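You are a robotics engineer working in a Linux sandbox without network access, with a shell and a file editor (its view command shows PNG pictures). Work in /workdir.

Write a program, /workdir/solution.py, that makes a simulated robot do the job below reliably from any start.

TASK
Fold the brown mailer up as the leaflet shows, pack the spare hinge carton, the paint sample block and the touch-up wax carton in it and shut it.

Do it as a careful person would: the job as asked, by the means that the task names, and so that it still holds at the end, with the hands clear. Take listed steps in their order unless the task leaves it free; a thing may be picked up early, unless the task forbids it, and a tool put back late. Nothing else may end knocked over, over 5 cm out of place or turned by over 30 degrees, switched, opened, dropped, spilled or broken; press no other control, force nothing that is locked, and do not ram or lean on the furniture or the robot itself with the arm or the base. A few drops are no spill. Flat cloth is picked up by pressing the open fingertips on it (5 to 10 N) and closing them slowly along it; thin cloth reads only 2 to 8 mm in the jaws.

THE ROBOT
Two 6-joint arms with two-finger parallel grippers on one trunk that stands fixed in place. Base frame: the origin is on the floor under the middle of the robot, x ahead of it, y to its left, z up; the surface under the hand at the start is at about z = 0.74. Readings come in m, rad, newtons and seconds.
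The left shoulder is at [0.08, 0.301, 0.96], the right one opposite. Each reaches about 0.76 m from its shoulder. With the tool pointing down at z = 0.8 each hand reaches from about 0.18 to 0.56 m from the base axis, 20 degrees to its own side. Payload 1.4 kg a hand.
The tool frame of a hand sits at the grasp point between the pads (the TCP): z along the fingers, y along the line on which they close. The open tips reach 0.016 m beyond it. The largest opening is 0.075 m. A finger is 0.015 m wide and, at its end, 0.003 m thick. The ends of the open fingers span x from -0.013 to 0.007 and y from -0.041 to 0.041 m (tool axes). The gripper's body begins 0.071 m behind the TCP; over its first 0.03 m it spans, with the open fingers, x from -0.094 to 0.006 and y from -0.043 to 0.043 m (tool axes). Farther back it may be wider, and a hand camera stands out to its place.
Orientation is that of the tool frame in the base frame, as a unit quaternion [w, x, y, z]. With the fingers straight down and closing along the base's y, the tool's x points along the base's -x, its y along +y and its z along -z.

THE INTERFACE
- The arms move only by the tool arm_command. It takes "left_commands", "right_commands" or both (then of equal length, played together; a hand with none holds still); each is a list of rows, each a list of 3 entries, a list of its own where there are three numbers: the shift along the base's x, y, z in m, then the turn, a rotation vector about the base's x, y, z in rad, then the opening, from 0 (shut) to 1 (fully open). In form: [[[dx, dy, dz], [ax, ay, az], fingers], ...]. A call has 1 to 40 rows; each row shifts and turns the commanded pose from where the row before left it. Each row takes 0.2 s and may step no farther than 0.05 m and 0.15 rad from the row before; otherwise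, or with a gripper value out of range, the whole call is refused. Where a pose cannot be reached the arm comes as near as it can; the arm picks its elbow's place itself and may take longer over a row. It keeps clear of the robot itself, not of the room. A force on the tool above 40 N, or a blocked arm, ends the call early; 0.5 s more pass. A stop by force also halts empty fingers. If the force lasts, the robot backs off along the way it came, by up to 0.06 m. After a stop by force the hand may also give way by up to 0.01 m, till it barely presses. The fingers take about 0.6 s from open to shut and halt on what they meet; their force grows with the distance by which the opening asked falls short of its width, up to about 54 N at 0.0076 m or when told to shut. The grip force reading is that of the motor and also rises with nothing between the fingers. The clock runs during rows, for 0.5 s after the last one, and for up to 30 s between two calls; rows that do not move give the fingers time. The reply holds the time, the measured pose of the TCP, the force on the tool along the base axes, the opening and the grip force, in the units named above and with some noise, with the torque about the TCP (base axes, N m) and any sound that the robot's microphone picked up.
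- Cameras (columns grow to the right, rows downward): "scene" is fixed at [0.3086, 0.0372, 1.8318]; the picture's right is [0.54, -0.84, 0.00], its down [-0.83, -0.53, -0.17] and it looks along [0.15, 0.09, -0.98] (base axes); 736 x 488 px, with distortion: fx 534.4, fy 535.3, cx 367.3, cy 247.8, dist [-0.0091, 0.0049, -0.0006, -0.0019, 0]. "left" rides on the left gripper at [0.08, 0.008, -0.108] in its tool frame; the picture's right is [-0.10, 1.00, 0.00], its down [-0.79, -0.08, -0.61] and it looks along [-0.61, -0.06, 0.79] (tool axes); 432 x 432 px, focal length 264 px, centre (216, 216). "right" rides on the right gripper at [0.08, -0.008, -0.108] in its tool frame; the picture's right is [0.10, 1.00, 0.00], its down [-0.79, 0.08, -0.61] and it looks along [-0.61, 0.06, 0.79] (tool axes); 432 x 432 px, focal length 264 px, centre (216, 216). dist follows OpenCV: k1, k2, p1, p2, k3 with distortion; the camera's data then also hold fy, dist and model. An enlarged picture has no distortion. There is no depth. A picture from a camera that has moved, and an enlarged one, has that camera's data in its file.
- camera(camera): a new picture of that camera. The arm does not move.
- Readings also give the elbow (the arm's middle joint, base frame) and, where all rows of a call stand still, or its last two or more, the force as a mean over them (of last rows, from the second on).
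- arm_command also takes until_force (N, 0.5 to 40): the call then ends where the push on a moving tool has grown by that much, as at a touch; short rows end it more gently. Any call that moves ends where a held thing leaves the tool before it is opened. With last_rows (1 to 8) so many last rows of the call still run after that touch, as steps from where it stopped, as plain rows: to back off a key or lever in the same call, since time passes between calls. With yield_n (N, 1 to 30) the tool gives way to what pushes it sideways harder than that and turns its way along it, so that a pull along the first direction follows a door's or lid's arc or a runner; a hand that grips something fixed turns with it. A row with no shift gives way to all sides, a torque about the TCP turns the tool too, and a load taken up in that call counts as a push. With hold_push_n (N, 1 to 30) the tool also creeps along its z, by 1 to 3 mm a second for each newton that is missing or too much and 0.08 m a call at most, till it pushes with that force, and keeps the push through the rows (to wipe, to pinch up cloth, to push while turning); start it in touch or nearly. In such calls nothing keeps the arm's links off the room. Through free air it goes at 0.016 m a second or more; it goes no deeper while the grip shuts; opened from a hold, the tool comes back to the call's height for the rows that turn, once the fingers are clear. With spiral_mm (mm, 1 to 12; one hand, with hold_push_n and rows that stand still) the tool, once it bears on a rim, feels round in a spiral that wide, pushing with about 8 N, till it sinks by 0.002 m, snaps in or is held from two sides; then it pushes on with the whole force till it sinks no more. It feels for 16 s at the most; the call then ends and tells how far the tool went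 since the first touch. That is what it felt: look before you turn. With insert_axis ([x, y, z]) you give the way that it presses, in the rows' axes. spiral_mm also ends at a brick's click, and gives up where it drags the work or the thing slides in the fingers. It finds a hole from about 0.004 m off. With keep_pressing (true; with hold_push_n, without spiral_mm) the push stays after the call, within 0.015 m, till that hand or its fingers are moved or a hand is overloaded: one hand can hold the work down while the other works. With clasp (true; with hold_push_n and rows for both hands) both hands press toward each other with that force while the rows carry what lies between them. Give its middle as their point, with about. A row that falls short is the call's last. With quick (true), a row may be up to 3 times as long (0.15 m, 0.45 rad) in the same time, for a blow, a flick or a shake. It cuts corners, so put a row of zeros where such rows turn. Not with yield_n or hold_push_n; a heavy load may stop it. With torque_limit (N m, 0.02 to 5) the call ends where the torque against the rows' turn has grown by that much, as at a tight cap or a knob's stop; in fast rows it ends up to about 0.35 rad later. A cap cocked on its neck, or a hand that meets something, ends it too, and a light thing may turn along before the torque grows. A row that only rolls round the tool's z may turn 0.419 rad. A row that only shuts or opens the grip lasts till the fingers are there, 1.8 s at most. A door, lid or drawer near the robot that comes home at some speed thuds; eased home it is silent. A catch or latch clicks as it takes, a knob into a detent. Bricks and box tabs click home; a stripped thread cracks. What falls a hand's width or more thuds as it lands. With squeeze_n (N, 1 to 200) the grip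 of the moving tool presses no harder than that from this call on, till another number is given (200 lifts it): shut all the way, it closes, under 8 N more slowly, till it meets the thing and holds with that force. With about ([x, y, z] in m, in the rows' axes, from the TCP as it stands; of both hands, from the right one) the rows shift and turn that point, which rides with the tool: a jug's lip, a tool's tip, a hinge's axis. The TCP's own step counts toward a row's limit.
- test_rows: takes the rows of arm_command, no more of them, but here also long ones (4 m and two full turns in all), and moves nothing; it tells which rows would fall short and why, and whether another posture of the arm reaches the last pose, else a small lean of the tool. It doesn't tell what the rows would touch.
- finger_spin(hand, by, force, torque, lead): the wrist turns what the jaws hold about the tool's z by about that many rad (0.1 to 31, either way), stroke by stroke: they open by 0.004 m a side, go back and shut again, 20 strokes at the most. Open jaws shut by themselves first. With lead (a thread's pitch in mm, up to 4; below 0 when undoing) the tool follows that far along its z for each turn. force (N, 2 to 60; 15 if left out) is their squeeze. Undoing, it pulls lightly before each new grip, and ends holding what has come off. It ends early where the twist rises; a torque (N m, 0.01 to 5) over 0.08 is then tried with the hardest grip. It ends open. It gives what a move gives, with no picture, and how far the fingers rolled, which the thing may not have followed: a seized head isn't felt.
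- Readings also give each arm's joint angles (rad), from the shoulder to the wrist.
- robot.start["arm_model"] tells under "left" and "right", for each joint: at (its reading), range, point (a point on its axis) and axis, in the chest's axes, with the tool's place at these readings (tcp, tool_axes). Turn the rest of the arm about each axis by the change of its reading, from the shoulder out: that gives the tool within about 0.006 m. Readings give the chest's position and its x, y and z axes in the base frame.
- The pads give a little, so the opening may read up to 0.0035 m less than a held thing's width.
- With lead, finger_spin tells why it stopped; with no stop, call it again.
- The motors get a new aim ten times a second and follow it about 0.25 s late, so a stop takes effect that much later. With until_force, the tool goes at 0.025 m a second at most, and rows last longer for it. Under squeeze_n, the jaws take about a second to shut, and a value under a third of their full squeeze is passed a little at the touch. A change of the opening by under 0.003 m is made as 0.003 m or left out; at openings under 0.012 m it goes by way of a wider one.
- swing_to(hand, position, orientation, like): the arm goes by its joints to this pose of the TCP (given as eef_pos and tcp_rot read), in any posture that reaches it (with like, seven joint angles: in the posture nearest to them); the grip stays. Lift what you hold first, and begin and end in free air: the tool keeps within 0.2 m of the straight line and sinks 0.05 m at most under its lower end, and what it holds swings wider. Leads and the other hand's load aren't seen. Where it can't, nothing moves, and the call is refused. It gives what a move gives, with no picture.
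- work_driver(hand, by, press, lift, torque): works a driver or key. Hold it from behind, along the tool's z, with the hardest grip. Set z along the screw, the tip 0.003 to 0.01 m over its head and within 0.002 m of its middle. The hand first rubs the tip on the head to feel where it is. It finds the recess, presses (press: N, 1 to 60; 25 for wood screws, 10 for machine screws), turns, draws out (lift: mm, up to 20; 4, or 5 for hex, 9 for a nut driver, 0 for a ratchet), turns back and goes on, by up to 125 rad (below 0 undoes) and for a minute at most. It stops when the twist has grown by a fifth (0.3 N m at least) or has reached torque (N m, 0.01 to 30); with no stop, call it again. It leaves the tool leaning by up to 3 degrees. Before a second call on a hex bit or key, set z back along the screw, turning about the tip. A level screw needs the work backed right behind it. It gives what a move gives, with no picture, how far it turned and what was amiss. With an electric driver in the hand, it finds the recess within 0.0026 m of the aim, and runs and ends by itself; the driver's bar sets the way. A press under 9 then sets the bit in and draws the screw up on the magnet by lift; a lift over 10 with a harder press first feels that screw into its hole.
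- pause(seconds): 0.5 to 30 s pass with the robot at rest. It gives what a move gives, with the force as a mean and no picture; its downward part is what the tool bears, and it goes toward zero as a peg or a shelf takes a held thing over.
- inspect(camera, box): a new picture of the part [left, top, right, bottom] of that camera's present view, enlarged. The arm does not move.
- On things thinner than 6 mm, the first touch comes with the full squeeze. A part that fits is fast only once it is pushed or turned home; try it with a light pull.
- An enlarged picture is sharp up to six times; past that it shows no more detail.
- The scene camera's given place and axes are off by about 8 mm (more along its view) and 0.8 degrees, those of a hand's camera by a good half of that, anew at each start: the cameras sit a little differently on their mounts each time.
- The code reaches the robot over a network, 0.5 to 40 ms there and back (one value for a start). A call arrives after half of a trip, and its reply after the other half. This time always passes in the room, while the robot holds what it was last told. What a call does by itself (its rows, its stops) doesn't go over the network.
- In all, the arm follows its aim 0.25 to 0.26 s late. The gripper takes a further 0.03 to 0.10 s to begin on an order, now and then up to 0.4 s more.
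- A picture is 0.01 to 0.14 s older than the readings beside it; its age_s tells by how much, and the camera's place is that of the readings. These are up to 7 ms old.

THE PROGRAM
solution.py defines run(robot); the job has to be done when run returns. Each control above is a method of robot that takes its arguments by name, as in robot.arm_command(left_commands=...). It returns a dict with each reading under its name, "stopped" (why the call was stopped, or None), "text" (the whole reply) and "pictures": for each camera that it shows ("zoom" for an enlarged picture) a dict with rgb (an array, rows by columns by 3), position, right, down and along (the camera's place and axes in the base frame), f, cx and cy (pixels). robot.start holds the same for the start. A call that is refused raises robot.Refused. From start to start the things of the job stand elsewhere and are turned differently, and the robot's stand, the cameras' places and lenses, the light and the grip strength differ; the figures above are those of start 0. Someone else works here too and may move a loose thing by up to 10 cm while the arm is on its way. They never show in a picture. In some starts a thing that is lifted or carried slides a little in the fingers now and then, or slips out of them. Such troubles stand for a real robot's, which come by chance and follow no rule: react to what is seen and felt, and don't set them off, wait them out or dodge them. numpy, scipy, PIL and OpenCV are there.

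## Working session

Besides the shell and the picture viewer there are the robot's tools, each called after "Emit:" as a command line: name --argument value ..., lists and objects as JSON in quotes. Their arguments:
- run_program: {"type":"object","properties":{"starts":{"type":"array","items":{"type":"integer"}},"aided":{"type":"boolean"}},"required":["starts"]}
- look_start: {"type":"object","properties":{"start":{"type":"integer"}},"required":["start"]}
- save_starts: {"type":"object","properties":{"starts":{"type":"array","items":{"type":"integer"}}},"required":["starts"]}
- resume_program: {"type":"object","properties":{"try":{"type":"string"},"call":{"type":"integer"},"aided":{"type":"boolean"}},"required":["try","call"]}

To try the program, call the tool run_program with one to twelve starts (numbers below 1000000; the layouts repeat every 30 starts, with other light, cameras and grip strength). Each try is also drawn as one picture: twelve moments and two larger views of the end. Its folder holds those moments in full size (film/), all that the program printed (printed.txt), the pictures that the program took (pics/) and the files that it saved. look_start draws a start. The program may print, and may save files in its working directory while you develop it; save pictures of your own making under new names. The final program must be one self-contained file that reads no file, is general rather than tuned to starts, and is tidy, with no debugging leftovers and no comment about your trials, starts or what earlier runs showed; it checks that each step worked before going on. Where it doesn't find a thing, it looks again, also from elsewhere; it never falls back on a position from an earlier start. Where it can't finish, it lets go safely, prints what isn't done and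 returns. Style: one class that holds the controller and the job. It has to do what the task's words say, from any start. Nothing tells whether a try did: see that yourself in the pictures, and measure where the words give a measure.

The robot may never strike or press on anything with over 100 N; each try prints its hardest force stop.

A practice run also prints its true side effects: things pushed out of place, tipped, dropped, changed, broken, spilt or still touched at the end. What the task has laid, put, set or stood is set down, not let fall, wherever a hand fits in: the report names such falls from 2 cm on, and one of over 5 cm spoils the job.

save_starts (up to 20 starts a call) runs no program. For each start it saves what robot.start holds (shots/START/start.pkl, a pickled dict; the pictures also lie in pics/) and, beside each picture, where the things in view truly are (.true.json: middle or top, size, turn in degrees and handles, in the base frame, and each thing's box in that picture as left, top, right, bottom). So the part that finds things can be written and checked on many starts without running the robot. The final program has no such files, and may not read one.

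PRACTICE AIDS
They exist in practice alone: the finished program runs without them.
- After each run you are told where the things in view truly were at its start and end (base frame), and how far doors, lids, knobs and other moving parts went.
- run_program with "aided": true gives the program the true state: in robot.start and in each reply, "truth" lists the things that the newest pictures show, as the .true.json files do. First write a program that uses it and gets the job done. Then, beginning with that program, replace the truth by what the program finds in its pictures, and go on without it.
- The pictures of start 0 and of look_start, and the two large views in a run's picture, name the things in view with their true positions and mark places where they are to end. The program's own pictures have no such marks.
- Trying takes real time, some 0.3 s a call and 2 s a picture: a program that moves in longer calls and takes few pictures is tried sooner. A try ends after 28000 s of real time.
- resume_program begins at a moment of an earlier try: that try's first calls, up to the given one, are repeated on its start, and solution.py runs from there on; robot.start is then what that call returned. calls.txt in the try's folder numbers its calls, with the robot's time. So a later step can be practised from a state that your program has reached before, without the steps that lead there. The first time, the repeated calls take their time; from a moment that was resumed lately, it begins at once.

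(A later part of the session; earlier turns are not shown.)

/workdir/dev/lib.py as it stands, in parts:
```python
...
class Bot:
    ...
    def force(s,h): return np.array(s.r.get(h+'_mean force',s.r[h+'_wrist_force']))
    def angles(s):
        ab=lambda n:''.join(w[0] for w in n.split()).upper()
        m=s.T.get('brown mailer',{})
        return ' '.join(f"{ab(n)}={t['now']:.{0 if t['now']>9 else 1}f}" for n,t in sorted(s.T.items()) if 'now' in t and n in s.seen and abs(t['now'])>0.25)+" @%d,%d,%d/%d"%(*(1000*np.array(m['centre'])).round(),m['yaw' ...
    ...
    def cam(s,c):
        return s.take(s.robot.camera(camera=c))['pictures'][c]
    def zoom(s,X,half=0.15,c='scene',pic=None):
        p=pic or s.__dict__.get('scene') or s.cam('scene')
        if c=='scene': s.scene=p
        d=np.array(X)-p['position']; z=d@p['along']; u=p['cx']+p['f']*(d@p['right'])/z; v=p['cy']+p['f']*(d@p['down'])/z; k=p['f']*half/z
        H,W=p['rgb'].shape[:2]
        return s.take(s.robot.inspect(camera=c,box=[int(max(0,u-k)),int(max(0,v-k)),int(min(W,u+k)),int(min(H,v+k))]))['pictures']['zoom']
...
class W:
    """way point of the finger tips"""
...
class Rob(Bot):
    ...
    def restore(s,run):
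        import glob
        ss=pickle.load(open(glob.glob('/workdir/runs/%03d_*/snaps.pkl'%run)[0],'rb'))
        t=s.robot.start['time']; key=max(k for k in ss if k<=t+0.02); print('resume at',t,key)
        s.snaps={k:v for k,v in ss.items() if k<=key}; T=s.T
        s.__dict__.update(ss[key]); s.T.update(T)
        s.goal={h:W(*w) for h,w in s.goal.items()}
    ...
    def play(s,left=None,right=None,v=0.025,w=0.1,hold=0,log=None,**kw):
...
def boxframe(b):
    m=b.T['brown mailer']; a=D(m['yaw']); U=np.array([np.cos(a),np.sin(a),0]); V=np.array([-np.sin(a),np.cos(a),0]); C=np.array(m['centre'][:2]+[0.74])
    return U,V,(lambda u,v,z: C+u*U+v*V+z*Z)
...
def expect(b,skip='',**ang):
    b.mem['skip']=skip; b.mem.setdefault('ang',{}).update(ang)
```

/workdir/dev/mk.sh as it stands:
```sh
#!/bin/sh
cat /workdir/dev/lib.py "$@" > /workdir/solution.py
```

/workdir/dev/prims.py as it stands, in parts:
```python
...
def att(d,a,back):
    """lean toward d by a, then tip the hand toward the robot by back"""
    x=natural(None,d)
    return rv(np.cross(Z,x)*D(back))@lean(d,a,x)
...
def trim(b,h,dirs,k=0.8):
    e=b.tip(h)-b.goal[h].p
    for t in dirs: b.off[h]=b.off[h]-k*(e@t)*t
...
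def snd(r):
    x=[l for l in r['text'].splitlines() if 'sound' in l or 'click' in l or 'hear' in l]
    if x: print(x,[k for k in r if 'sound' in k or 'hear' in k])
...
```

```bash
cd /workdir; tail -12 runs/058_start16/calls.txt | cut -c1-150
cat > dev/h10.py <<'EOF'
def main(robot):
    b=Rob(robot); b.restore(58); U,V,P=boxframe(b); L,R='left','right'; h=R; d=U
    expect(b,"ROW RWT RIW RFE RBE L",FW=90,BW=90,L=-22)
    Q=lambda z,back,g,F=(0,0,0),v=0.022,n=None: W(P(0.0995,v,z),att(d,0,back),g,F=F,n=n)
    b.play(right=[W(g=0.22,n=4)],hold=1)
    b.play(right=[Q(0.025,48,0.22)],v=0.006,w=0.06,hold=1,log='lean'); trim(b,h,[U,V])
    b.cam(h)
    for z,f in((0.012,5),(0.007,15),(0.005,25)):
        snd(b.play(right=[Q(z,48,0.22,-f*Z,n=5)],hold=2,log='palm'))
    b.cam(h)
    snd(b.play(right=[W(g=0,F=-25*Z,n=8)],squeeze_n=12,hold=3,log='pinch'))
    b.cam(h)
    snd(b.play(right=[W(n=3),W(g=0.6,n=4)],v=0.015,hold=2,log='free'))
    b.cam(h); b.zoom(P(0,0.0,0),0.3); print(b.angles())
EOF
sh dev/mk.sh dev/prims.py dev/h10.py; python3 dev/dry.py 16 367.9 2>&1 | tail; cat dev/dry.py
```

```text
128 353.3 s arm_command
129 356.8 s arm_command
130 359.4 s arm_command
131 362.8 s arm_command
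132 364.9 s arm_command
133 367.9 s arm_command
134 367.9 s camera
135 369.8 s arm_command
136 372.4 s arm_command
137 372.4 s camera
138 372.4 s camera
139 372.5 s inspect
12
lines;
IK~ palm r.body/FW=5@5 of 5
IK~ palm r.body/FW=3@5 r.fing/B=6@5 of 5
IK~ pinch r.fing/B=6@1 r.body/FW=3@1 of 8
IK~ free r.fing/B=6@4 r.body/FW=3@1 of 7
| last: ['free[383.2] ', ' @432,0,741/']
"""dry.py [start] [time]: runs solution.py on a fake robot (kinematics and clearance only)"""
import sys,pickle,json,numpy as np,os,io,contextlib
sys.path.insert(0,'/workdir'); sys.path.insert(0,'/workdir/dev'); os.makedirs('/tmp/dry',exist_ok=True); os.chdir('/tmp/dry')
import solution as S, geo
from scipy.spatial import cKDTree
from scipy.spatial.transform import Rotation as Rot
st=int(sys.argv[1]) if len(sys.argv)>1 else 16
class Fake:
    Refused=RuntimeError
    def __init__(s):
        s.start=pickle.load(open(f'/workdir/shots/{st}/start.pkl','rb'))
        s.start['truth']=json.load(open(f'/workdir/shots/{st}/pics/000_scene.true.json'))['things']
        s.start['time']=float(sys.argv[2]) if len(sys.argv)>2 else 0
        s.r=dict(s.start); s.r.pop('truth')
        if s.start['time']: s.start['truth']=[]
    def arm_command(s,**kw):
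        s.r=dict(s.r)
        for h in('left','right'):
            rows=kw.get(h+'_commands')
            if not rows: continue
            n=len(rows)
            b=S.BOT; g=b.goal[h]
            s.r[h+'_eef_pos']=list(g.p-0.016*g.R[:,2]); q=Rot.from_matrix(g.R).as_quat(); s.r[h+'_tcp_rot']=[q[3],*q[:3]]
        s.r['time']+=0.2*n+0.5
        return s.r
    def camera(s,camera): return dict(s.r,pictures={camera:s.start['pictures'][camera]})
    def inspect(s,camera,box): return dict(s.r,pictures={'zoom':s.start['pictures'][camera]})
    def pause(s,seconds): return s.r
o=S.Rob.__init__
def init(s,r): o(s,r); S.BOT=s; s.check=check
def check(b,qs,log):
    ab=lambda n:''.join(w[0] for w in n.split()).upper()
    ang={ab(n):t['now'] for n,t in b.T.items() if 'now' in t}; ang.update(b.mem.get('ang',{}))
    F=geo.frames(ang); U,V,P=S.boxframe(b); B=np.stack([U,V,S.Z],1); hit={}
    skip=b.mem.get('skip','').split()
    n=len(next(iter(qs.values())))
    for i in range(n):
        C={h:geo.cloud(b.A[h],*(qs[h][i] if h in qs else (b.q[h],b.g[h]))) for h in b.A}
        for h in qs:
            for k,X in C[h].items():
                Y=(X-P(0,0,0))@B
                if k!='tip' and Y[:,2].min()<0.004: hit[h[0],k,'table']=min(hit.get((h[0],k,'table'),(9,)),(Y[:,2].min(),i))
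                for pn in geo.PAN:
                    if pn in skip or (k=='tip' and pn=='B'): continue
                    d=geo.dist(pn,F,Y).min()
                    if d<0.007: hit[h[0],k,pn]=min(hit.get((h[0],k,pn),(9,)),(max(d,0),i))
        d=cKDTree(np.concatenate(list(C['left'].values()))).query(np.concatenate(list(C['right'].values())),distance_upper_bound=0.03)[0].min()
        if d<0.03: hit['l','r','']=min(hit.get(('l','r',''),(9,)),(d,i))
    if hit: print('IK~',log or sys._getframe(2).f_code.co_name+':%d'%sys._getframe(2).f_lineno,' '.join(f'{h}.{k}/{p}={d*1000:.0f}@{i+1}' for (h,k,p),(d,i) in hit.items()),'of',n)
S.Rob.__init__=init
buf=io.StringIO()
with contextlib.redirect_stdout(buf): S.run(Fake())
L=buf.getvalue().splitlines(); print(len(L),'lines;',*[l for l in L if l.startswith(('IK','halt'))],'| last: '+str([l[:12] for l in L[-2:]]),sep='\n')
```

Emit:
resume_program --try "058_start16" --call 133 --aided true

```text
start 16: the program ran to its end; ended at 377 s after 6 calls; force stops 1, the hardest at 40 N; side effects: spares left back ear is still touched; spares right roll is still touched; picture: runs/060_start16/film.png
truly, at the start (base frame, m): brown mailer middle [0.429, -0.071, 0.741], turned 0.0 degrees; spare hinge carton middle [0.408, 0.501, 0.75], turned -63.0 degrees; brown mailer inside top [0.429, -0.067, 0.743], turned 0.0 degrees; paint sample block middle [0.252, 0.528, 0.748], turned -93.0 degrees; touch-up wax carton middle [0.399, -0.301, 0.749], turned 15.0 degrees; brown mailer left wall top middle [0.257, -0.071, 0.741], turned to 0.0 degrees (shut 90.0, open 0.0); brown mailer left outer wall middle [0.293, -0.071, 0.741], turned to 0.0 degrees (shut 90.0, open 0.0); brown mailer left inner wall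 middle [0.222, -0.071, 0.741], turned to 0.0 degrees (shut 90.0, open 0.0); brown mailer left back ear middle [0.301, 0.021, 0.741], turned to 0.0 degrees (shut 90.0, open 0.0); brown mailer left front ear middle [0.302, -0.164, 0.741], turned to -0.0 degrees (shut 90.0, open 0.0); brown mailer back wall middle [0.429, 0.023, 0.741], turned to -0.0 degrees (shut 90.0, open 0.0); brown mailer left lid wing middle [0.312, 0.116, 0.741], turned to 0.0 degrees (shut 90.0, open 0.0); brown mailer front wall middle [0.429, -0.165, 0.741], turned to 0.0 degrees (shut 90.0, open 0.0); brown mailer lid middle [0.429, 0.115, 0.741], turned to -0.0 degrees (shut 90.0, open 0.0); brown mailer right outer wall middle [0.565, -0.071, 0.741], turned to 0.0 degrees (shut 90.0, open 0.0); brown mailer right back ear middle [0.556, 0.022, 0.741], turned to 0.0 degrees (shut 90.0, open 0.0)
truly, at the end (base frame, m): brown mailer middle [0.437, 0.0, 0.741], turned -84.0 degrees; spare hinge carton middle [0.408, 0.501, 0.75], turned -63.0 degrees; brown mailer inside top [0.44, 0.001, 0.743], turned -84.0 degrees; paint sample block middle [0.252, 0.528, 0.748], turned -93.0 degrees; brown mailer right outer wall middle [0.447, -0.102, 0.774], turned to 89.7 degrees (shut 90.0, open 0.0); brown mailer right inner wall middle [0.446, -0.094, 0.777], turned to 106.6 degrees (shut 90.0, open 0.0); brown mailer right back ear middle [0.483, -0.095, 0.775], turned to 89.5 degrees (shut 90.0, open 0.0); brown mailer right front ear middle [0.414, -0.102, 0.772], turned to 89.6 degrees (shut 90.0, open 0.0); brown mailer right wall top middle [0.447, -0.099, 0.808], turned to 70.0 degrees (shut 90.0, open 0.0); brown mailer left front ear middle [0.39, 0.107, 0.772], turned to 67.9 degrees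 (shut 90.0, open 0.0); brown mailer left back ear middle [0.464, 0.116, 0.775], turned to 64.7 degrees (shut 90.0, open 0.0); brown mailer left outer wall middle [0.423, 0.136, 0.742], turned to 0.2 degrees (shut 90.0, open 0.0); brown mailer left lid wing middle [0.516, 0.125, 0.862], turned to 1.3 degrees (shut 90.0, open 0.0); brown mailer back wall middle [0.5, 0.007, 0.774], turned to 85.2 degrees (shut 90.0, open 0.0); brown mailer front wall middle [0.376, -0.006, 0.774], turned to 91.3 degrees (shut 90.0, open 0.0); brown mailer right lid wing middle [0.54, -0.106, 0.861], turned to 0.1 degrees (shut 90.0, open 0.0)
truly, parts that move: brown mailer left wall top turns from 90 (shut) to 0 (open) degrees: 0 at the start, 0 to 0 on the way, 0 at the end; brown mailer left outer wall turns from 90 (shut) to 0 (open) degrees: 0 at the start, 0 to 1.1 on the way, 0.2 at the end; brown mailer left inner wall turns from 90 (shut) to 0 (open) degrees: 0 at the start, 0 to 0 on the way, -0 at the end; brown mailer left back ear turns from 90 (shut) to 0 (open) degrees: 0 at the start, 0 to 73.6 on the way, 64.7 at the end; brown mailer left front ear turns from 90 (shut) to 0 (open) degrees: -0 at the start, -0 to 81.9 on the way, 67.9 at the end; brown mailer back wall turns from 90 (shut) to 0 (open) degrees: -0 at the start, -0 to 85.2 on the way, 85.2 at the end; brown mailer left lid wing turns from 90 (shut) to 0 (open) degrees: 0 at the start, 0 to 1.3 on the way, 1.3 at the end; brown mailer front wall turns from 90 (shut) to 0 (open) degrees: 0 at the start, 0 to 92.2 on the way, 91.3 at the end
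resume at 367.9 367.9
lean[371.9] r: e[-11   7   1] F[-5 -1 11] w16.2 FW=91 LBE=64 LFE=70 LLW=1.3 LOW=0.3 RBE=90 RFE=90 RIW=107 ROW=90 RWT=70 @433,0,741/-86
palm[373.9] r: e[-8 15 14] F[-13  -3  23] w16.2 BW=85 LBE=64 LFE=68 LLW=1.3 RBE=90 RFE=90 RIW=106 ROW=90 RWT=70 @436,0,741/-84
palm[375.9] r: e[-13  17   9] F[-12  -4  36] w16.2 BW=85 LBE=64 LFE=68 LLW=1.3 RBE=90 RFE=90 RIW=106 ROW=90 RWT=70 @436,0,741/-84
NOTE {'stops so far': '1, the hardest at 40 N', 'stopped in row 3 (right hand)': 'the force on the tool passed its limit at 40 N (the readings are from after the stop); the commanded pose is now the measured one'}
STOP stopped in row 3 (right hand): the force on the tool passed its limit at 40 N (the readings are from after the stop); the commanded pose is now the measured one
halted
```

```bash
cd /workdir; ls runs/060_start16/pics; python3 - <<'EOF'
import json
for t in json.load(open('shots/16/pics/000_scene.true.json'))['things']:
    print({k:v for k,v in t.items() if k not in('box',)})
EOF
tail -15 runs/054_start16/printed.txt | cut -c1-220
```

```text
186_right.json
186_right.png
{'name': 'brown mailer', 'centre': [0.429, -0.071, 0.741], 'size': [0.206, 0.123, 0.003], 'yaw': 0.0, 'tilt': 0, 'foot_top_z': [0.74, 0.743]}
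{'name': 'spare hinge carton', 'centre': [0.408, 0.501, 0.75], 'size': [0.085, 0.048, 0.02], 'yaw': -63.0, 'tilt': 0, 'foot_top_z': [0.74, 0.76]}
{'name': 'brown mailer inside', 'top': [0.429, -0.067, 0.743], 'size': [0.162, 0.096], 'yaw': 0.0}
{'name': 'paint sample block', 'centre': [0.252, 0.528, 0.748], 'size': [0.08, 0.05, 0.016], 'yaw': -93.0, 'tilt': 0, 'foot_top_z': [0.74, 0.756]}
{'name': 'touch-up wax carton', 'centre': [0.399, -0.301, 0.749], 'size': [0.08, 0.03, 0.018], 'yaw': 15.0, 'tilt': 0, 'foot_top_z': [0.74, 0.758]}
{'name': 'brown mailer left wall top', 'centre': [0.257, -0.071, 0.741], 'moves': 'turns', 'axis': [0.0, 1.0, 0.0], 'pivot': [0.261, -0.071, 0.741], 'now': 0.0, 'shut_open': [90.0, 0.0]}
{'name': 'brown mailer left outer wall', 'centre': [0.293, -0.071, 0.741], 'moves': 'turns', 'axis': [0.0, 1.0, 0.0], 'pivot': [0.326, -0.071, 0.741], 'now': 0.0, 'shut_open': [90.0, 0.0]}
{'name': 'brown mailer left inner wall', 'centre': [0.222, -0.071, 0.741], 'handles': [[0.198, -0.071, 0.741]], 'moves': 'turns', 'axis': [0.0, 1.0, 0.0], 'pivot': [0.254, -0.071, 0.741], 'now': 0.0, 'shut_open': [90.0, 0.0]}
{'name': 'brown mailer left back ear', 'centre': [0.301, 0.021, 0.741], 'handles': [[0.279, 0.017, 0.741]], 'moves': 'turns', 'axis': [0.0, 1.0, 0.0], 'pivot': [0.329, 0.024, 0.741], 'now': 0.0, 'shut_open': [90.0, 0.0]}
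{'name': 'brown mailer left front ear', 'centre': [0.302, -0.164, 0.741], 'handles': [[0.28, -0.16, 0.741]], 'moves': 'turns', 'axis': [0.0, 1.0, 0.0], 'pivot': [0.329, -0.166, 0.741], 'now': -0.0, 'shut_open': [90.0, 0.0]}
{'name': 'brown mailer back wall', 'centre': [0.429, 0.023, 0.741], 'moves': 'turns', 'axis': [1.0, 0.0, 0.0], 'pivot': [0.429, -0.01, 0.741], 'now': -0.0, 'shut_open': [90.0, 0.0]}
{'name': 'brown mailer left lid wing', 'centre': [0.312, 0.116, 0.741], 'handles': [[0.289, 0.129, 0.741]], 'moves': 'turns', 'axis': [0.0, 1.0, 0.0], 'pivot': [0.337, 0.114, 0.741], 'now': 0.0, 'shut_open': [90.0, 0.0]}
{'name': 'brown mailer front wall', 'centre': [0.429, -0.165, 0.741], 'moves': 'turns', 'axis': [-1.0, 0.0, 0.0], 'pivot': [0.429, -0.132, 0.741], 'now': 0.0, 'shut_open': [90.0, 0.0]}
{'name': 'brown mailer lid', 'centre': [0.429, 0.115, 0.741], 'moves': 'turns', 'axis': [1.0, 0.0, 0.0], 'pivot': [0.429, 0.055, 0.741], 'now': -0.0, 'shut_open': [90.0, 0.0]}
{'name': 'brown mailer right outer wall', 'centre': [0.565, -0.071, 0.741], 'moves': 'turns', 'axis': [0.0, -1.0, 0.0], 'pivot': [0.532, -0.071, 0.741], 'now': 0.0, 'shut_open': [90.0, 0.0]}
{'name': 'brown mailer right back ear', 'centre': [0.556, 0.022, 0.741], 'handles': [[0.578, 0.018, 0.741]], 'moves': 'turns', 'axis': [0.0, -1.0, 0.0], 'pivot': [0.529, 0.024, 0.741], 'now': 0.0, 'shut_open': [90.0, 0.0]}
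resume at 325.4 325.4
square[327.8] l: e[-2  4 -2] F[ 3 -2  7] w2.7 FW=89 LBE=74 LFE=82 RBE=83 RFE=87 RIW=1.3 ROW=42 RWT=1.4 @394,-6,742/-91
wallup[332.8] r: e[-5 -2 -3] F[ 6 -2 -1] BW=89 FW=89 LBE=74 LFE=82 RBE=84 RFE=87 RIW=1.3 RLW=1.1 ROW=37 RWT=1.3 @392,-7,742/-92
walloff[337.1] r: e[-2  0  0] F[ 2 -1 -1] BW=82 FW=89 LBE=74 LFE=82 LLW=1.3 RIW=1.3 ROW=37 RWT=1.3 @392,-7,742/-92
wall90[342.4] r: e[-7  4 -1] F[ 3 -2 -1] FW=89 LBE=74 LFE=82 RBE=89 RFE=89 RIW=3.2 RLW=1.1 ROW=85 RWT=3.9 @392,-7,742/-92
over[344.9] r: e[-10   6  -2] F[ 1 -1  5] FW=89 LBE=74 LFE=82 RBE=91 RFE=91 RIW=32 RLW=1.1 ROW=90 RWT=52 @392,-7,741/-92
down[348.1] r: e[-2 14  1] F[-1 -4  4] BW=82 FW=89 LBE=74 LFE=82 RBE=94 RFE=97 RIW=58 RLW=1.1 ROW=90 RWT=75 @392,-6,741/-92
down2[350.2] r: e[-9 14 -6] F[-1 -2  2] BW=83 FW=89 LBE=74 LFE=82 RBE=89 RFE=92 RIW=75 ROW=88 RWT=78 @392,-6,742/-92
pinch[353.9] r: e[-9 11 -3] F[1 5 1] w9.2 BW=83 FW=88 LBE=74 LFE=82 RBE=90 RFE=90 RIW=110 ROW=90 RWT=70 @392,-7,742/-92
[] []
NOTE {'right hand out of reach, approached as far as the arm can': "row 3 (row 3: the arm would meet the robot's body; short by 0.004 m and 0.017 rad)"}
STOP None
halted
```

View /workdir/runs/060_start16/film.png

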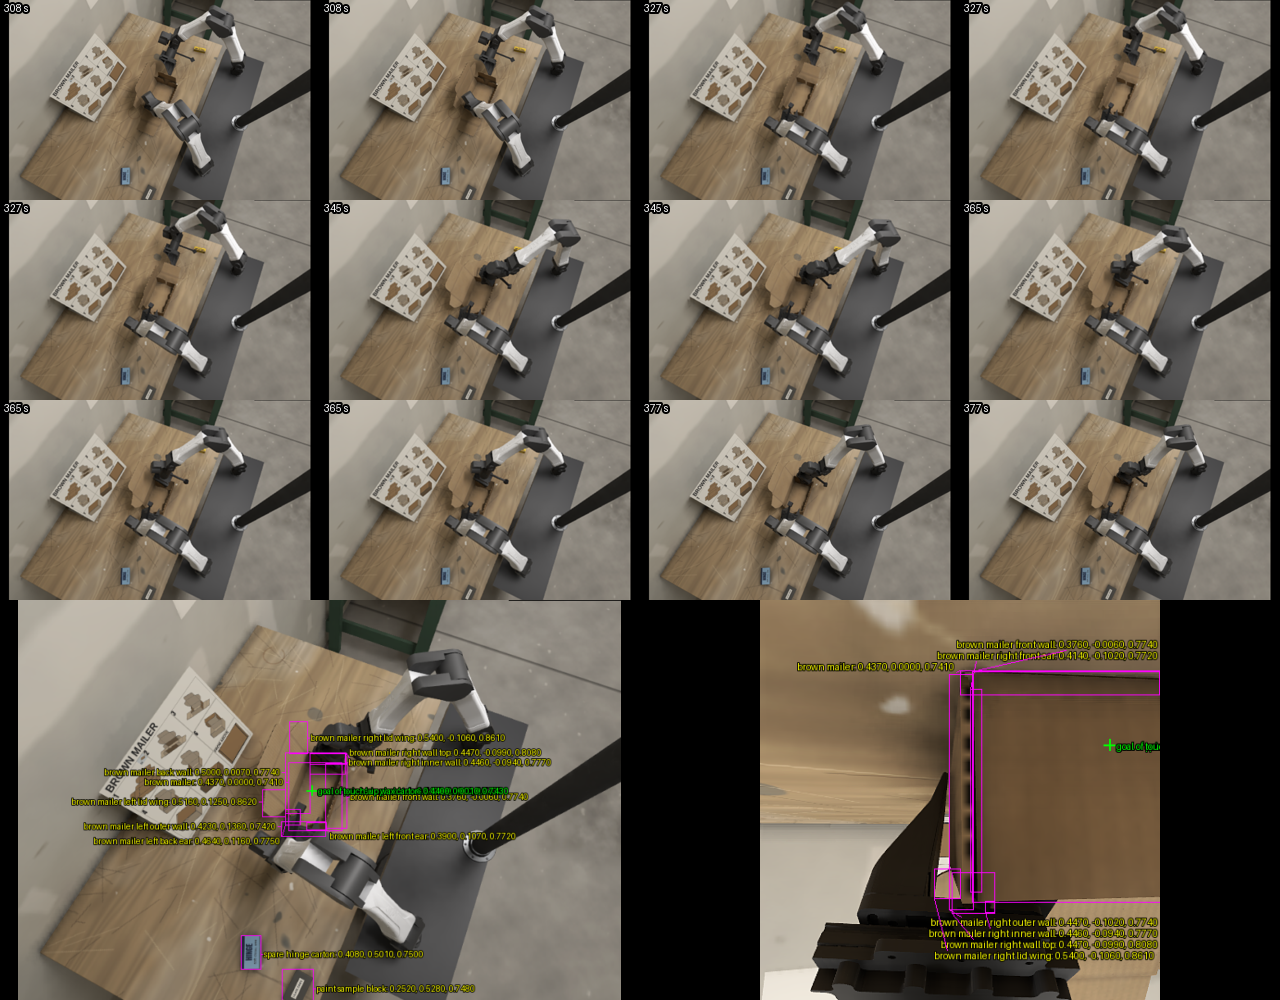

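```bash
cd /workdir; cat > dev/h10.py <<'EOF'
def main(robot):
    b=Rob(robot); b.restore(58); U,V,P=boxframe(b); L,R='left','right'; h=R; d=U
    expect(b,"ROW RWT RIW RFE RBE L",FW=90,BW=90,L=-22)
    Q=lambda z,back,g,F=(0,0,0),v=0.028,n=None: W(P(0.0995,v,z),att(d,0,back),g,F=F,n=n)
    b.play(right=[W(g=0.22,n=4)],hold=1)
    b.play(right=[Q(0.03,47,0.22)],v=0.006,w=0.06,hold=1,log='lean'); trim(b,h,[U,V])
    snd(b.play(right=[Q(0.02,47,0.22,-5*Z,n=5)],hold=2,log='palm'))
    snd(b.play(right=[W(g=0,F=-5*Z,n=8)],squeeze_n=10,hold=3,log='pinch'))
    for f in(12,20,25):
        snd(b.play(right=[W(F=-f*Z,n=5)],hold=2,log='palm'))
    snd(b.play(right=[W(n=3),W(g=0.6,n=4)],v=0.015,hold=2,log='free'))
    b.cam(h); b.zoom(P(0,0.0,0),0.3); print(b.angles())
EOF
sh dev/mk.sh dev/prims.py dev/h10.py; python3 dev/dry.py 16 367.9 2>&1 | tail
```

```text
9
lines;
| last: ['free[384.9] ', ' @432,0,741/']
```

Emit:
resume_program --try "058_start16" --call 133 --aided true

```text
start 16: the program ran to its end; ended at 386 s after 11 calls; force stops 0; side effects: spares right inner is still touched; spares left front ear is still touched; spares left back ear is still touched; spares right roll is still touched; picture: runs/061_start16/film.png
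truly, at the start (base frame, m): brown mailer middle [0.429, -0.071, 0.741], turned 0.0 degrees; spare hinge carton middle [0.408, 0.501, 0.75], turned -63.0 degrees; brown mailer inside top [0.429, -0.067, 0.743], turned 0.0 degrees; paint sample block middle [0.252, 0.528, 0.748], turned -93.0 degrees; touch-up wax carton middle [0.399, -0.301, 0.749], turned 15.0 degrees; brown mailer left wall top middle [0.257, -0.071, 0.741], turned to 0.0 degrees (shut 90.0, open 0.0); brown mailer left outer wall middle [0.293, -0.071, 0.741], turned to 0.0 degrees (shut 90.0, open 0.0); brown mailer left inner wall middle [0.222, -0.071, 0.741], turned to 0.0 degrees (shut 90.0, open 0.0); brown mailer left back ear middle [0.301, 0.021, 0.741], turned to 0.0 degrees (shut 90.0, open 0.0); brown mailer left front ear middle [0.302, -0.164, 0.741], turned to -0.0 degrees (shut 90.0, open 0.0); brown mailer back wall middle [0.429, 0.023, 0.741], turned to -0.0 degrees (shut 90.0, open 0.0); brown mailer left lid wing middle [0.312, 0.116, 0.741], turned to 0.0 degrees (shut 90.0, open 0.0); brown mailer front wall middle [0.429, -0.165, 0.741], turned to 0.0 degrees (shut 90.0, open 0.0); brown mailer lid middle [0.429, 0.115, 0.741], turned to -0.0 degrees (shut 90.0, open 0.0); brown mailer right outer wall middle [0.565, -0.071, 0.741], turned to 0.0 degrees (shut 90.0, open 0.0); brown mailer right back ear middle [0.556, 0.022, 0.741], turned to 0.0 degrees (shut 90.0, open 0.0)
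truly, at the end (base frame, m): brown mailer middle [0.433, 0.0, 0.741], turned -86.0 degrees; spare hinge carton middle [0.408, 0.501, 0.75], turned -63.0 degrees; brown mailer inside top [0.437, 0.0, 0.743], turned -86.0 degrees; paint sample block middle [0.252, 0.528, 0.748], turned -93.0 degrees; brown mailer right outer wall middle [0.441, -0.103, 0.774], turned to 89.8 degrees (shut 90.0, open 0.0); brown mailer right inner wall middle [0.44, -0.088, 0.778], turned to 95.3 degrees (shut 90.0, open 0.0); brown mailer right wall top middle [0.44, -0.1, 0.808], turned to 68.7 degrees (shut 90.0, open 0.0); brown mailer left front ear middle [0.39, 0.107, 0.772], turned to 69.4 degrees (shut 90.0, open 0.0); brown mailer right front ear middle [0.407, -0.102, 0.772], turned to 89.6 degrees (shut 90.0, open 0.0); brown mailer left back ear middle [0.464, 0.115, 0.775], turned to 63.2 degrees (shut 90.0, open 0.0); brown mailer left outer wall middle [0.423, 0.136, 0.742], turned to 0.3 degrees (shut 90.0, open 0.0); brown mailer left wall top middle [0.42, 0.171, 0.742], turned to 0.0 degrees (shut 90.0, open 0.0); brown mailer left lid wing middle [0.516, 0.123, 0.861], turned to 1.3 degrees (shut 90.0, open 0.0); brown mailer back wall middle [0.497, 0.005, 0.774], turned to 85.1 degrees (shut 90.0, open 0.0); brown mailer right lid wing middle [0.534, -0.109, 0.861], turned to 0.1 degrees (shut 90.0, open 0.0); brown mailer left inner wall middle [0.418, 0.207, 0.742], turned to -0.0 degrees (shut 90.0, open 0.0)
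truly, parts that move: brown mailer left wall top turns from 90 (shut) to 0 (open) degrees: 0 at the start, 0 to 0 on the way, 0 at the end; brown mailer left outer wall turns from 90 (shut) to 0 (open) degrees: 0 at the start, 0 to 0.3 on the way, 0.3 at the end; brown mailer left inner wall turns from 90 (shut) to 0 (open) degrees: 0 at the start, 0 to 0 on the way, -0 at the end; brown mailer left back ear turns from 90 (shut) to 0 (open) degrees: 0 at the start, 0 to 63.3 on the way, 63.2 at the end; brown mailer left front ear turns from 90 (shut) to 0 (open) degrees: -0 at the start, -0 to 69.7 on the way, 69.4 at the end; brown mailer back wall turns from 90 (shut) to 0 (open) degrees: -0 at the start, -0 to 85.1 on the way, 85.1 at the end; brown mailer left lid wing turns from 90 (shut) to 0 (open) degrees: 0 at the start, 0 to 1.3 on the way, 1.3 at the end; brown mailer front wall turns from 90 (shut) to 0 (open) degrees: 0 at the start, 0 to 91.3 on the way, 91.3 at the end
resume at 367.9 367.9
lean[371.7] r: e[-10   8  -4] F[-1  1  4] w16.2 BW=85 FW=91 LBE=63 LFE=70 LLW=1.3 LOW=0.3 RFE=90 RIW=107 ROW=90 RWT=68 @433,0,741/-86
palm[373.7] r: e[-10  15   4] F[-7  0 15] w16.0 BW=85 LBE=63 LFE=70 LLW=1.3 LOW=0.3 RFE=90 RIW=106 ROW=90 RWT=70 @433,0,741/-86
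pinch[376.8] r: e[-10  16   4] F[-8 -1 15] w12.8 BW=85 LBE=63 LFE=70 LLW=1.3 LOW=0.3 RFE=90 RIW=107 ROW=90 RWT=70 @433,0,741/-86
palm[378.7] r: e[-12  17   2] F[-7 -1 22] w12.6 BW=85 LBE=63 LFE=70 LLW=1.3 LOW=0.3 RFE=90 RIW=107 ROW=90 RWT=70 @433,0,741/-86
palm[380.7] r: e[-19  16  -7] F[-5  1 26] w12.4 BW=85 LBE=63 LFE=69 LLW=1.3 LOW=0.3 RFE=90 RIW=107 ROW=90 RWT=70 @433,0,741/-86
palm[382.6] r: e[-21  17  -9] F[-5  2 30] w12.2 BW=85 LBE=63 LFE=69 LLW=1.3 LOW=0.3 RFE=90 RIW=107 ROW=90 RWT=70 @433,0,741/-86
free[385.7] r: e[-1 12  8] F[-3  0  5] BW=85 LBE=63 LFE=69 LLW=1.3 LOW=0.3 RFE=90 RIW=95 ROW=90 RWT=69 @433,0,741/-86
BW=85 LBE=63 LFE=69 LLW=1.3 LOW=0.3 RFE=90 RIW=95 ROW=90 RWT=69 @433,0,741/-86
```

```bash
cd /workdir; cat > dev/h10.py <<'EOF'
def main(robot):
    b=Rob(robot); b.restore(58); U,V,P=boxframe(b); L,R='left','right'; h=R; d=U
    expect(b,"ROW RWT RIW RFE RBE L",FW=90,BW=90,L=-22)
    Q=lambda z,back,g,F=(0,0,0),v=0.028,n=None: W(P(0.0995,v,z),att(d,0,back),g,F=F,n=n)
    b.play(right=[W(g=0.22,n=4)],hold=1)
    b.play(right=[Q(0.03,47,0.22)],v=0.006,w=0.06,hold=1,log='lean'); trim(b,h,[U,V])
    snd(b.play(right=[Q(0.02,47,0.22,-3*Z,n=5)],hold=2,log='palm'))
    snd(b.play(right=[W(g=0,F=-3*Z,n=8)],squeeze_n=45,hold=3,log='pinch'))
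    for f in(12,20):
        snd(b.play(right=[W(F=-f*Z,n=5)],hold=2,log='palm'))
    snd(b.play(right=[W(g=0,F=-20*Z,n=5)],squeeze_n=10,hold=3,log='light'))
    snd(b.play(right=[W(g=0.2,F=-20*Z,n=5)],hold=3,log='open'))
    snd(b.play(right=[W(n=3),W(g=0.6,n=4)],v=0.015,hold=2,log='free'))
    b.cam(h); b.zoom(P(0,0.0,0),0.3); print(b.angles())
EOF
sh dev/mk.sh dev/prims.py dev/h10.py; python3 dev/dry.py 16 367.9 2>&1 | tail
```

```text
10
lines;
| last: ['free[387.2] ', ' @432,0,741/']
```

Emit:
resume_program --try "058_start16" --call 133 --aided true

```text
start 16: the program ran to its end; ended at 388 s after 12 calls; force stops 0; side effects: spares right inner is still touched; spares left front ear is still touched; spares left back ear is still touched; spares right roll is still touched; picture: runs/062_start16/film.png
truly, at the start (base frame, m): brown mailer middle [0.429, -0.071, 0.741], turned 0.0 degrees; spare hinge carton middle [0.408, 0.501, 0.75], turned -63.0 degrees; brown mailer inside top [0.429, -0.067, 0.743], turned 0.0 degrees; paint sample block middle [0.252, 0.528, 0.748], turned -93.0 degrees; touch-up wax carton middle [0.399, -0.301, 0.749], turned 15.0 degrees; brown mailer left wall top middle [0.257, -0.071, 0.741], turned to 0.0 degrees (shut 90.0, open 0.0); brown mailer left outer wall middle [0.293, -0.071, 0.741], turned to 0.0 degrees (shut 90.0, open 0.0); brown mailer left inner wall middle [0.222, -0.071, 0.741], turned to 0.0 degrees (shut 90.0, open 0.0); brown mailer left back ear middle [0.301, 0.021, 0.741], turned to 0.0 degrees (shut 90.0, open 0.0); brown mailer left front ear middle [0.302, -0.164, 0.741], turned to -0.0 degrees (shut 90.0, open 0.0); brown mailer back wall middle [0.429, 0.023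, 0.741], turned to -0.0 degrees (shut 90.0, open 0.0); brown mailer left lid wing middle [0.312, 0.116, 0.741], turned to 0.0 degrees (shut 90.0, open 0.0); brown mailer front wall middle [0.429, -0.165, 0.741], turned to 0.0 degrees (shut 90.0, open 0.0); brown mailer lid middle [0.429, 0.115, 0.741], turned to -0.0 degrees (shut 90.0, open 0.0); brown mailer right outer wall middle [0.565, -0.071, 0.741], turned to 0.0 degrees (shut 90.0, open 0.0); brown mailer right back ear middle [0.556, 0.022, 0.741], turned to 0.0 degrees (shut 90.0, open 0.0)
truly, at the end (base frame, m): brown mailer middle [0.433, 0.0, 0.741], turned -86.0 degrees; spare hinge carton middle [0.408, 0.501, 0.75], turned -63.0 degrees; brown mailer inside top [0.437, 0.0, 0.743], turned -86.0 degrees; paint sample block middle [0.252, 0.528, 0.748], turned -93.0 degrees; brown mailer right outer wall middle [0.441, -0.104, 0.774], turned to 89.5 degrees (shut 90.0, open 0.0); brown mailer right inner wall middle [0.44, -0.087, 0.779], turned to 91.6 degrees (shut 90.0, open 0.0); brown mailer right wall top middle [0.441, -0.101, 0.808], turned to 69.1 degrees (shut 90.0, open 0.0); brown mailer left front ear middle [0.39, 0.106, 0.772], turned to 68.9 degrees (shut 90.0, open 0.0); brown mailer right front ear middle [0.407, -0.103, 0.772], turned to 89.6 degrees (shut 90.0, open 0.0); brown mailer left back ear middle [0.464, 0.115, 0.775], turned to 63.2 degrees (shut 90.0, open 0.0); brown mailer left outer wall middle [0.423, 0.135, 0.742], turned to 0.3 degrees (shut 90.0, open 0.0); brown mailer left wall top middle [0.42, 0.171, 0.742], turned to 0.0 degrees (shut 90.0, open 0.0); brown mailer back wall middle [0.497, 0.004, 0.774], turned to 85.2 degrees (shut 90.0, open 0.0); brown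 mailer left lid wing middle [0.516, 0.122, 0.861], turned to 1.3 degrees (shut 90.0, open 0.0); brown mailer right lid wing middle [0.534, -0.109, 0.861], turned to 0.1 degrees (shut 90.0, open 0.0); brown mailer left inner wall middle [0.418, 0.206, 0.742], turned to -0.0 degrees (shut 90.0, open 0.0)
truly, parts that move: brown mailer left wall top turns from 90 (shut) to 0 (open) degrees: 0 at the start, 0 to 0 on the way, 0 at the end; brown mailer left outer wall turns from 90 (shut) to 0 (open) degrees: 0 at the start, 0 to 0.3 on the way, 0.3 at the end; brown mailer left inner wall turns from 90 (shut) to 0 (open) degrees: 0 at the start, 0 to 0 on the way, -0 at the end; brown mailer left back ear turns from 90 (shut) to 0 (open) degrees: 0 at the start, 0 to 63.3 on the way, 63.2 at the end; brown mailer left front ear turns from 90 (shut) to 0 (open) degrees: -0 at the start, -0 to 69.7 on the way, 68.9 at the end; brown mailer back wall turns from 90 (shut) to 0 (open) degrees: -0 at the start, -0 to 85.2 on the way, 85.2 at the end; brown mailer left lid wing turns from 90 (shut) to 0 (open) degrees: 0 at the start, 0 to 1.3 on the way, 1.3 at the end; brown mailer front wall turns from 90 (shut) to 0 (open) degrees: 0 at the start, 0 to 91.3 on the way, 91.3 at the end
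resume at 367.9 367.9
lean[371.7] r: e[-10   8  -4] F[-1  1  4] w16.2 BW=85 FW=91 LBE=63 LFE=70 LLW=1.3 LOW=0.3 RFE=90 RIW=107 ROW=90 RWT=68 @433,0,741/-86
palm[373.7] r: e[-9 14  5] F[-7  0 12] w16.0 BW=85 LBE=63 LFE=70 LLW=1.3 LOW=0.3 RFE=90 RIW=107 ROW=90 RWT=70 @433,0,741/-86
pinch[376.6] r: e[-9 14  5] F[-6  2 14] w9.5 BW=85 LBE=63 LFE=69 LLW=1.3 LOW=0.3 RFE=90 RIW=110 ROW=90 RWT=70 @433,0,741/-86
palm[378.5] r: e[-11  16   2] F[-5  4 22] w9.5 BW=85 LBE=63 LFE=69 LLW=1.3 LOW=0.3 RFE=90 RIW=110 ROW=90 RWT=70 @433,0,741/-86
palm[380.5] r: e[-19  15  -7] F[-4  5 26] w9.5 BW=85 LBE=63 LFE=69 LLW=1.3 LOW=0.3 RFE=90 RIW=110 ROW=90 RWT=70 @433,0,741/-86
light[382.6] r: e[-19  15  -7] F[-4  5 26] w9.5 BW=85 LBE=63 LFE=69 LLW=1.3 LOW=0.3 RFE=90 RIW=110 ROW=90 RWT=70 @433,0,741/-86
open[384.9] r: e[-19  17  -7] F[-4  4 26] w15.0 BW=85 LBE=63 LFE=69 LLW=1.3 LOW=0.3 RFE=90 RIW=109 ROW=90 RWT=70 @433,0,741/-86
free[388.1] r: e[-2 15  8] F[-4  0  6] BW=85 LBE=63 LFE=69 LLW=1.3 LOW=0.3 RFE=90 RIW=92 ROW=90 RWT=69 @433,0,741/-86
BW=85 LBE=63 LFE=69 LLW=1.3 LOW=0.3 RFE=90 RIW=92 ROW=90 RWT=69 @433,0,741/-86
```

```bash
cd /workdir; tail -13 runs/062_start16/calls.txt | cut -c1-50 | head -8; cat > dev/h11.py <<'EOF'
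def main(robot):
    b=Rob(robot); b.restore(62); U,V,P=boxframe(b); L,R='left','right'; h=R; d=U
    expect(b,"ROW RWT RIW RFE RBE L",FW=90,BW=90,L=-22)
    def ang(): print('   ',*['%s=%.1f'%(n,b.T[n]['now']) for n in('right outer wall','right wall top','right inner wall','front wall','back wall','right front ear','right back ear')])
    snd(b.play(right=[W(g=0,F=-20*Z,n=5)],squeeze_n=12,hold=1,log='light')); ang()
    for k in(-7,0,7,0):
        snd(b.play(right=[W(F=-20*Z+k*d,n=5)],hold=1,log='rock')); ang()
    p=b.goal[L].p
    for dz,f in((0,8),(0.003,0),(0.015,0)):
        snd(b.play(left=[W(p+dz*Z,F=-f*Z,n=5)],hold=1,log='lift')); ang()
    for k in(-5,5,0):
        snd(b.play(right=[W(F=-20*Z+k*d,n=5)],hold=1,log='rock')); ang()
    b.cam(L)
EOF
sh dev/mk.sh dev/prims.py dev/h11.py; python3 dev/dry.py 16 380.5 2>&1 | tail -4
```

```text
133 367.9 s arm_command
134 369.4 s arm_command
135 371.7 s arm_command
136 373.7 s arm_command
137 376.6 s arm_command
138 378.5 s arm_command
139 380.5 s arm_command
140 382.6 s arm_command
IK~ lift l.plate/LFE=0@1 l.plate/LBE=0@1 of 5
IK~ lift l.plate/LFE=0@1 l.plate/LBE=0@1 of 5
IK~ lift l.plate/LFE=2@1 l.plate/LBE=3@1 of 5
| last: ['rock[399.2] ', '    right ou']
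```

Emit:
resume_program --try "062_start16" --call 139 --aided true

```text
start 16: the program ran to its end; ended at 400 s after 12 calls; force stops 0; side effects: spares right side is still touched; spares right inner is still touched; spares right roll is still touched; picture: runs/063_start16/film.png
truly, at the start (base frame, m): brown mailer middle [0.429, -0.071, 0.741], turned 0.0 degrees; spare hinge carton middle [0.408, 0.501, 0.75], turned -63.0 degrees; brown mailer inside top [0.429, -0.067, 0.743], turned 0.0 degrees; paint sample block middle [0.252, 0.528, 0.748], turned -93.0 degrees; touch-up wax carton middle [0.399, -0.301, 0.749], turned 15.0 degrees; brown mailer left wall top middle [0.257, -0.071, 0.741], turned to 0.0 degrees (shut 90.0, open 0.0); brown mailer left outer wall middle [0.293, -0.071, 0.741], turned to 0.0 degrees (shut 90.0, open 0.0); brown mailer left inner wall middle [0.222, -0.071, 0.741], turned to 0.0 degrees (shut 90.0, open 0.0); brown mailer left back ear middle [0.301, 0.021, 0.741], turned to 0.0 degrees (shut 90.0, open 0.0); brown mailer left front ear middle [0.302, -0.164, 0.741], turned to -0.0 degrees (shut 90.0, open 0.0); brown mailer back wall middle [0.429, 0.023, 0.741], turned to -0.0 degrees (shut 90.0, open 0.0); brown mailer left lid wing middle [0.312, 0.116, 0.741], turned to 0.0 degrees (shut 90.0, open 0.0); brown mailer front wall middle [0.429, -0.165, 0.741], turned to 0.0 degrees (shut 90.0, open 0.0); brown mailer lid middle [0.429, 0.115, 0.741], turned to -0.0 degrees (shut 90.0, open 0.0); brown mailer right outer wall middle [0.565, -0.071, 0.741], turned to 0.0 degrees (shut 90.0, open 0.0); brown mailer right back ear middle [0.556, 0.022, 0.741], turned to 0.0 degrees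 (shut 90.0, open 0.0)
truly, at the end (base frame, m): brown mailer middle [0.434, -0.001, 0.747], turned -86.0 degrees; spare hinge carton middle [0.408, 0.501, 0.75], turned -63.0 degrees; brown mailer inside top [0.438, -0.001, 0.748], turned -86.0 degrees; paint sample block middle [0.252, 0.528, 0.748], turned -93.0 degrees; brown mailer right outer wall middle [0.442, -0.106, 0.774], turned to 89.8 degrees (shut 90.0, open 0.0); brown mailer right inner wall middle [0.442, -0.099, 0.776], turned to 104.6 degrees (shut 90.0, open 0.0); brown mailer right wall top middle [0.442, -0.104, 0.807], turned to 75.7 degrees (shut 90.0, open 0.0); brown mailer right front ear middle [0.409, -0.105, 0.772], turned to 89.6 degrees (shut 90.0, open 0.0); brown mailer left front ear middle [0.39, 0.104, 0.783], turned to 68.7 degrees (shut 90.0, open 0.0); brown mailer left back ear middle [0.465, 0.112, 0.785], turned to 63.2 degrees (shut 90.0, open 0.0); brown mailer left outer wall middle [0.423, 0.134, 0.753], turned to 0.3 degrees (shut 90.0, open 0.0); brown mailer left lid wing middle [0.518, 0.116, 0.872], turned to 1.3 degrees (shut 90.0, open 0.0); brown mailer left wall top middle [0.421, 0.17, 0.755], turned to 0.0 degrees (shut 90.0, open 0.0); brown mailer back wall middle [0.498, 0.002, 0.779], turned to 84.9 degrees (shut 90.0, open 0.0); brown mailer right lid wing middle [0.536, -0.116, 0.86], turned to 0.1 degrees (shut 90.0, open 0.0); brown mailer front wall middle [0.373, -0.007, 0.779], turned to 91.1 degrees (shut 90.0, open 0.0)
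truly, parts that move: brown mailer left wall top turns from 90 (shut) to 0 (open) degrees: 0 at the start, 0 to 0 on the way, 0 at the end; brown mailer left outer wall turns from 90 (shut) to 0 (open) degrees: 0 at the start, 0 to 0.3 on the way, 0.3 at the end; brown mailer left inner wall turns from 90 (shut) to 0 (open) degrees: 0 at the start, 0 to 0 on the way, -0 at the end; brown mailer left back ear turns from 90 (shut) to 0 (open) degrees: 0 at the start, 0 to 63.3 on the way, 63.2 at the end; brown mailer left front ear turns from 90 (shut) to 0 (open) degrees: -0 at the start, -0 to 69.7 on the way, 68.7 at the end; brown mailer back wall turns from 90 (shut) to 0 (open) degrees: -0 at the start, -0 to 85 on the way, 84.9 at the end; brown mailer left lid wing turns from 90 (shut) to 0 (open) degrees: 0 at the start, 0 to 1.3 on the way, 1.3 at the end; brown mailer front wall turns from 90 (shut) to 0 (open) degrees: 0 at the start, 0 to 91.3 on the way, 91.1 at the end
ght inner wall=109.5 front wall=91.3 back wall=85.0 right front ear=89.6 right back ear=89.6
rock[385.7] r: e[-17  16  -6] F[-7  3 25] w9.4 BW=85 LBE=63 LFE=69 LLW=1.3 LOW=0.3 RFE=90 RIW=109 ROW=90 RWT=71 @433,0,741/-86
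    right outer wall=89.9 right wall top=70.6 right inner wall=109.4 front wall=91.3 back wall=85.0 right front ear=89.6 right back ear=89.6
rock[387.4] r: e[-19  11  -9] F[-6 11 26] w9.4 BW=85 LBE=63 LFE=69 LLW=1.3 LOW=0.3 RFE=90 RIW=109 ROW=90 RWT=71 @433,0,741/-86
    right outer wall=89.9 right wall top=70.7 right inner wall=109.3 front wall=91.3 back wall=85.0 right front ear=89.6 right back ear=89.6
rock[389.1] r: e[-19  15  -7] F[-6  4 26] w9.4 BW=85 LBE=63 LFE=69 LLW=1.3 LOW=0.3 RFE=90 RIW=109 ROW=90 RWT=71 @433,0,741/-86
    right outer wall=89.9 right wall top=70.8 right inner wall=109.3 front wall=91.3 back wall=85.0 right front ear=89.6 right back ear=89.6
lift[390.9] l: e[-8  4 -9] F[ 2  1 11] BW=85 LBE=63 LFE=69 LLW=1.3 LOW=0.3 RFE=90 RIW=109 ROW=90 RWT=71 @433,0,741/-86
    right outer wall=89.9 right wall top=70.8 right inner wall=109.3 front wall=91.3 back wall=85.0 right front ear=89.6 right back ear=89.6
lift[392.6] l: e[-7  2 -7] F[ 1  0 -2] BW=85 LBE=63 LFE=69 LLW=1.3 LOW=0.3 RFE=90 RIW=108 ROW=90 RWT=72 @433,0,743/-86 t1
    right outer wall=89.9 right wall top=71.6 right inner wall=108.5 front wall=91.3 back wall=85.0 right front ear=89.6 right back ear=89.6
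lift[394.4] l: e[ 1  1 -2] F[ 0  0 -2] BW=85 LBE=63 LFE=69 LLW=1.3 LOW=0.3 RFE=90 RIW=107 ROW=90 RWT=73 @434,-1,744/-86 t1
    right outer wall=89.9 right wall top=72.7 right inner wall=107.4 front wall=91.3 back wall=85.0 right front ear=89.6 right back ear=89.6
rock[396.1] r: e[-17  18  -5] F[-4 -3 26] w8.8 BW=85 LBE=63 LFE=69 LLW=1.3 LOW=0.3 RFE=90 RIW=107 ROW=90 RWT=73 @434,-1,744/-86 t2
    right outer wall=89.9 right wall top=73.3 right inner wall=106.9 front wall=91.3 back wall=85.0 right front ear=89.6 right back ear=89.6
rock[397.8] r: e[-18  11  -8] F[-6  6 26] w8.8 BW=85 LBE=63 LFE=69 LLW=1.3 LOW=0.3 RFE=90 RIW=106 ROW=90 RWT=75 @434,-1,746/-86 t3
    right outer wall=89.9 right wall top=74.6 right inner wall=105.6 front wall=91.3 back wall=85.0 right front ear=89.6 right back ear=89.6
rock[399.6] r: e[-18  14  -7] F[-4  2 26] w8.7 BW=85 LBE=63 LFE=69 LLW=1.3 LOW=0.3 RFE=90 RIW=105 ROW=90 RWT=76 @434,-1,747/-86 t3
    right outer wall=89.8 right wall top=75.6 right inner wall=104.6 front wall=91.3 back wall=84.9 right front ear=89.6 right back ear=89.6
```

```bash
cd /workdir; tail -3 runs/063_start16/calls.txt | cut -c1-50
cat > dev/h11.py <<'EOF'
def main(robot):
    b=Rob(robot); b.restore(63); U,V,P=boxframe(b); L,R='left','right'; h=R; d=U
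    expect(b,"ROW RWT RIW RFE RBE L",FW=90,BW=90,L=-22)
    def ang(s): print(s,*['%.1f'%(b.T[n]['now']) for n in('right outer wall','right wall top','right inner wall','front wall','back wall')],b.T['brown mailer']['tilt'],b.force(R).round(),b.r['right_gripper_width'],b.r['right_grasp_force'])
    p=b.goal[L].p; b.play(left=[W(p+0.06*Z)])
    for k in(-7,7,-7,7,-7,7,0):
        snd(b.play(right=[W(F=-24*Z+k*d,n=5)],hold=1)); ang('rock')
    snd(b.play(right=[W(g=0.2,F=-24*Z,n=5)],hold=3)); ang('open')
    for k in(-5,5,0):
        snd(b.play(right=[W(F=-24*Z+k*d,n=5)],hold=1)); ang('rock')
    snd(b.play(right=[W(n=3),W(g=0.6,n=4)],v=0.015,hold=2)); ang('free')
    b.cam(L); b.zoom(P(0.05,0,0.03),0.12)
EOF
sh dev/mk.sh dev/prims.py dev/h11.py; python3 dev/dry.py 16 399.6 2>&1 | tail -4
```

```text
149 397.8 s arm_command
150 399.6 s arm_command
151 399.6 s camera
13
lines;
| last: ['rock 89.8 75', 'free 89.8 75']
```

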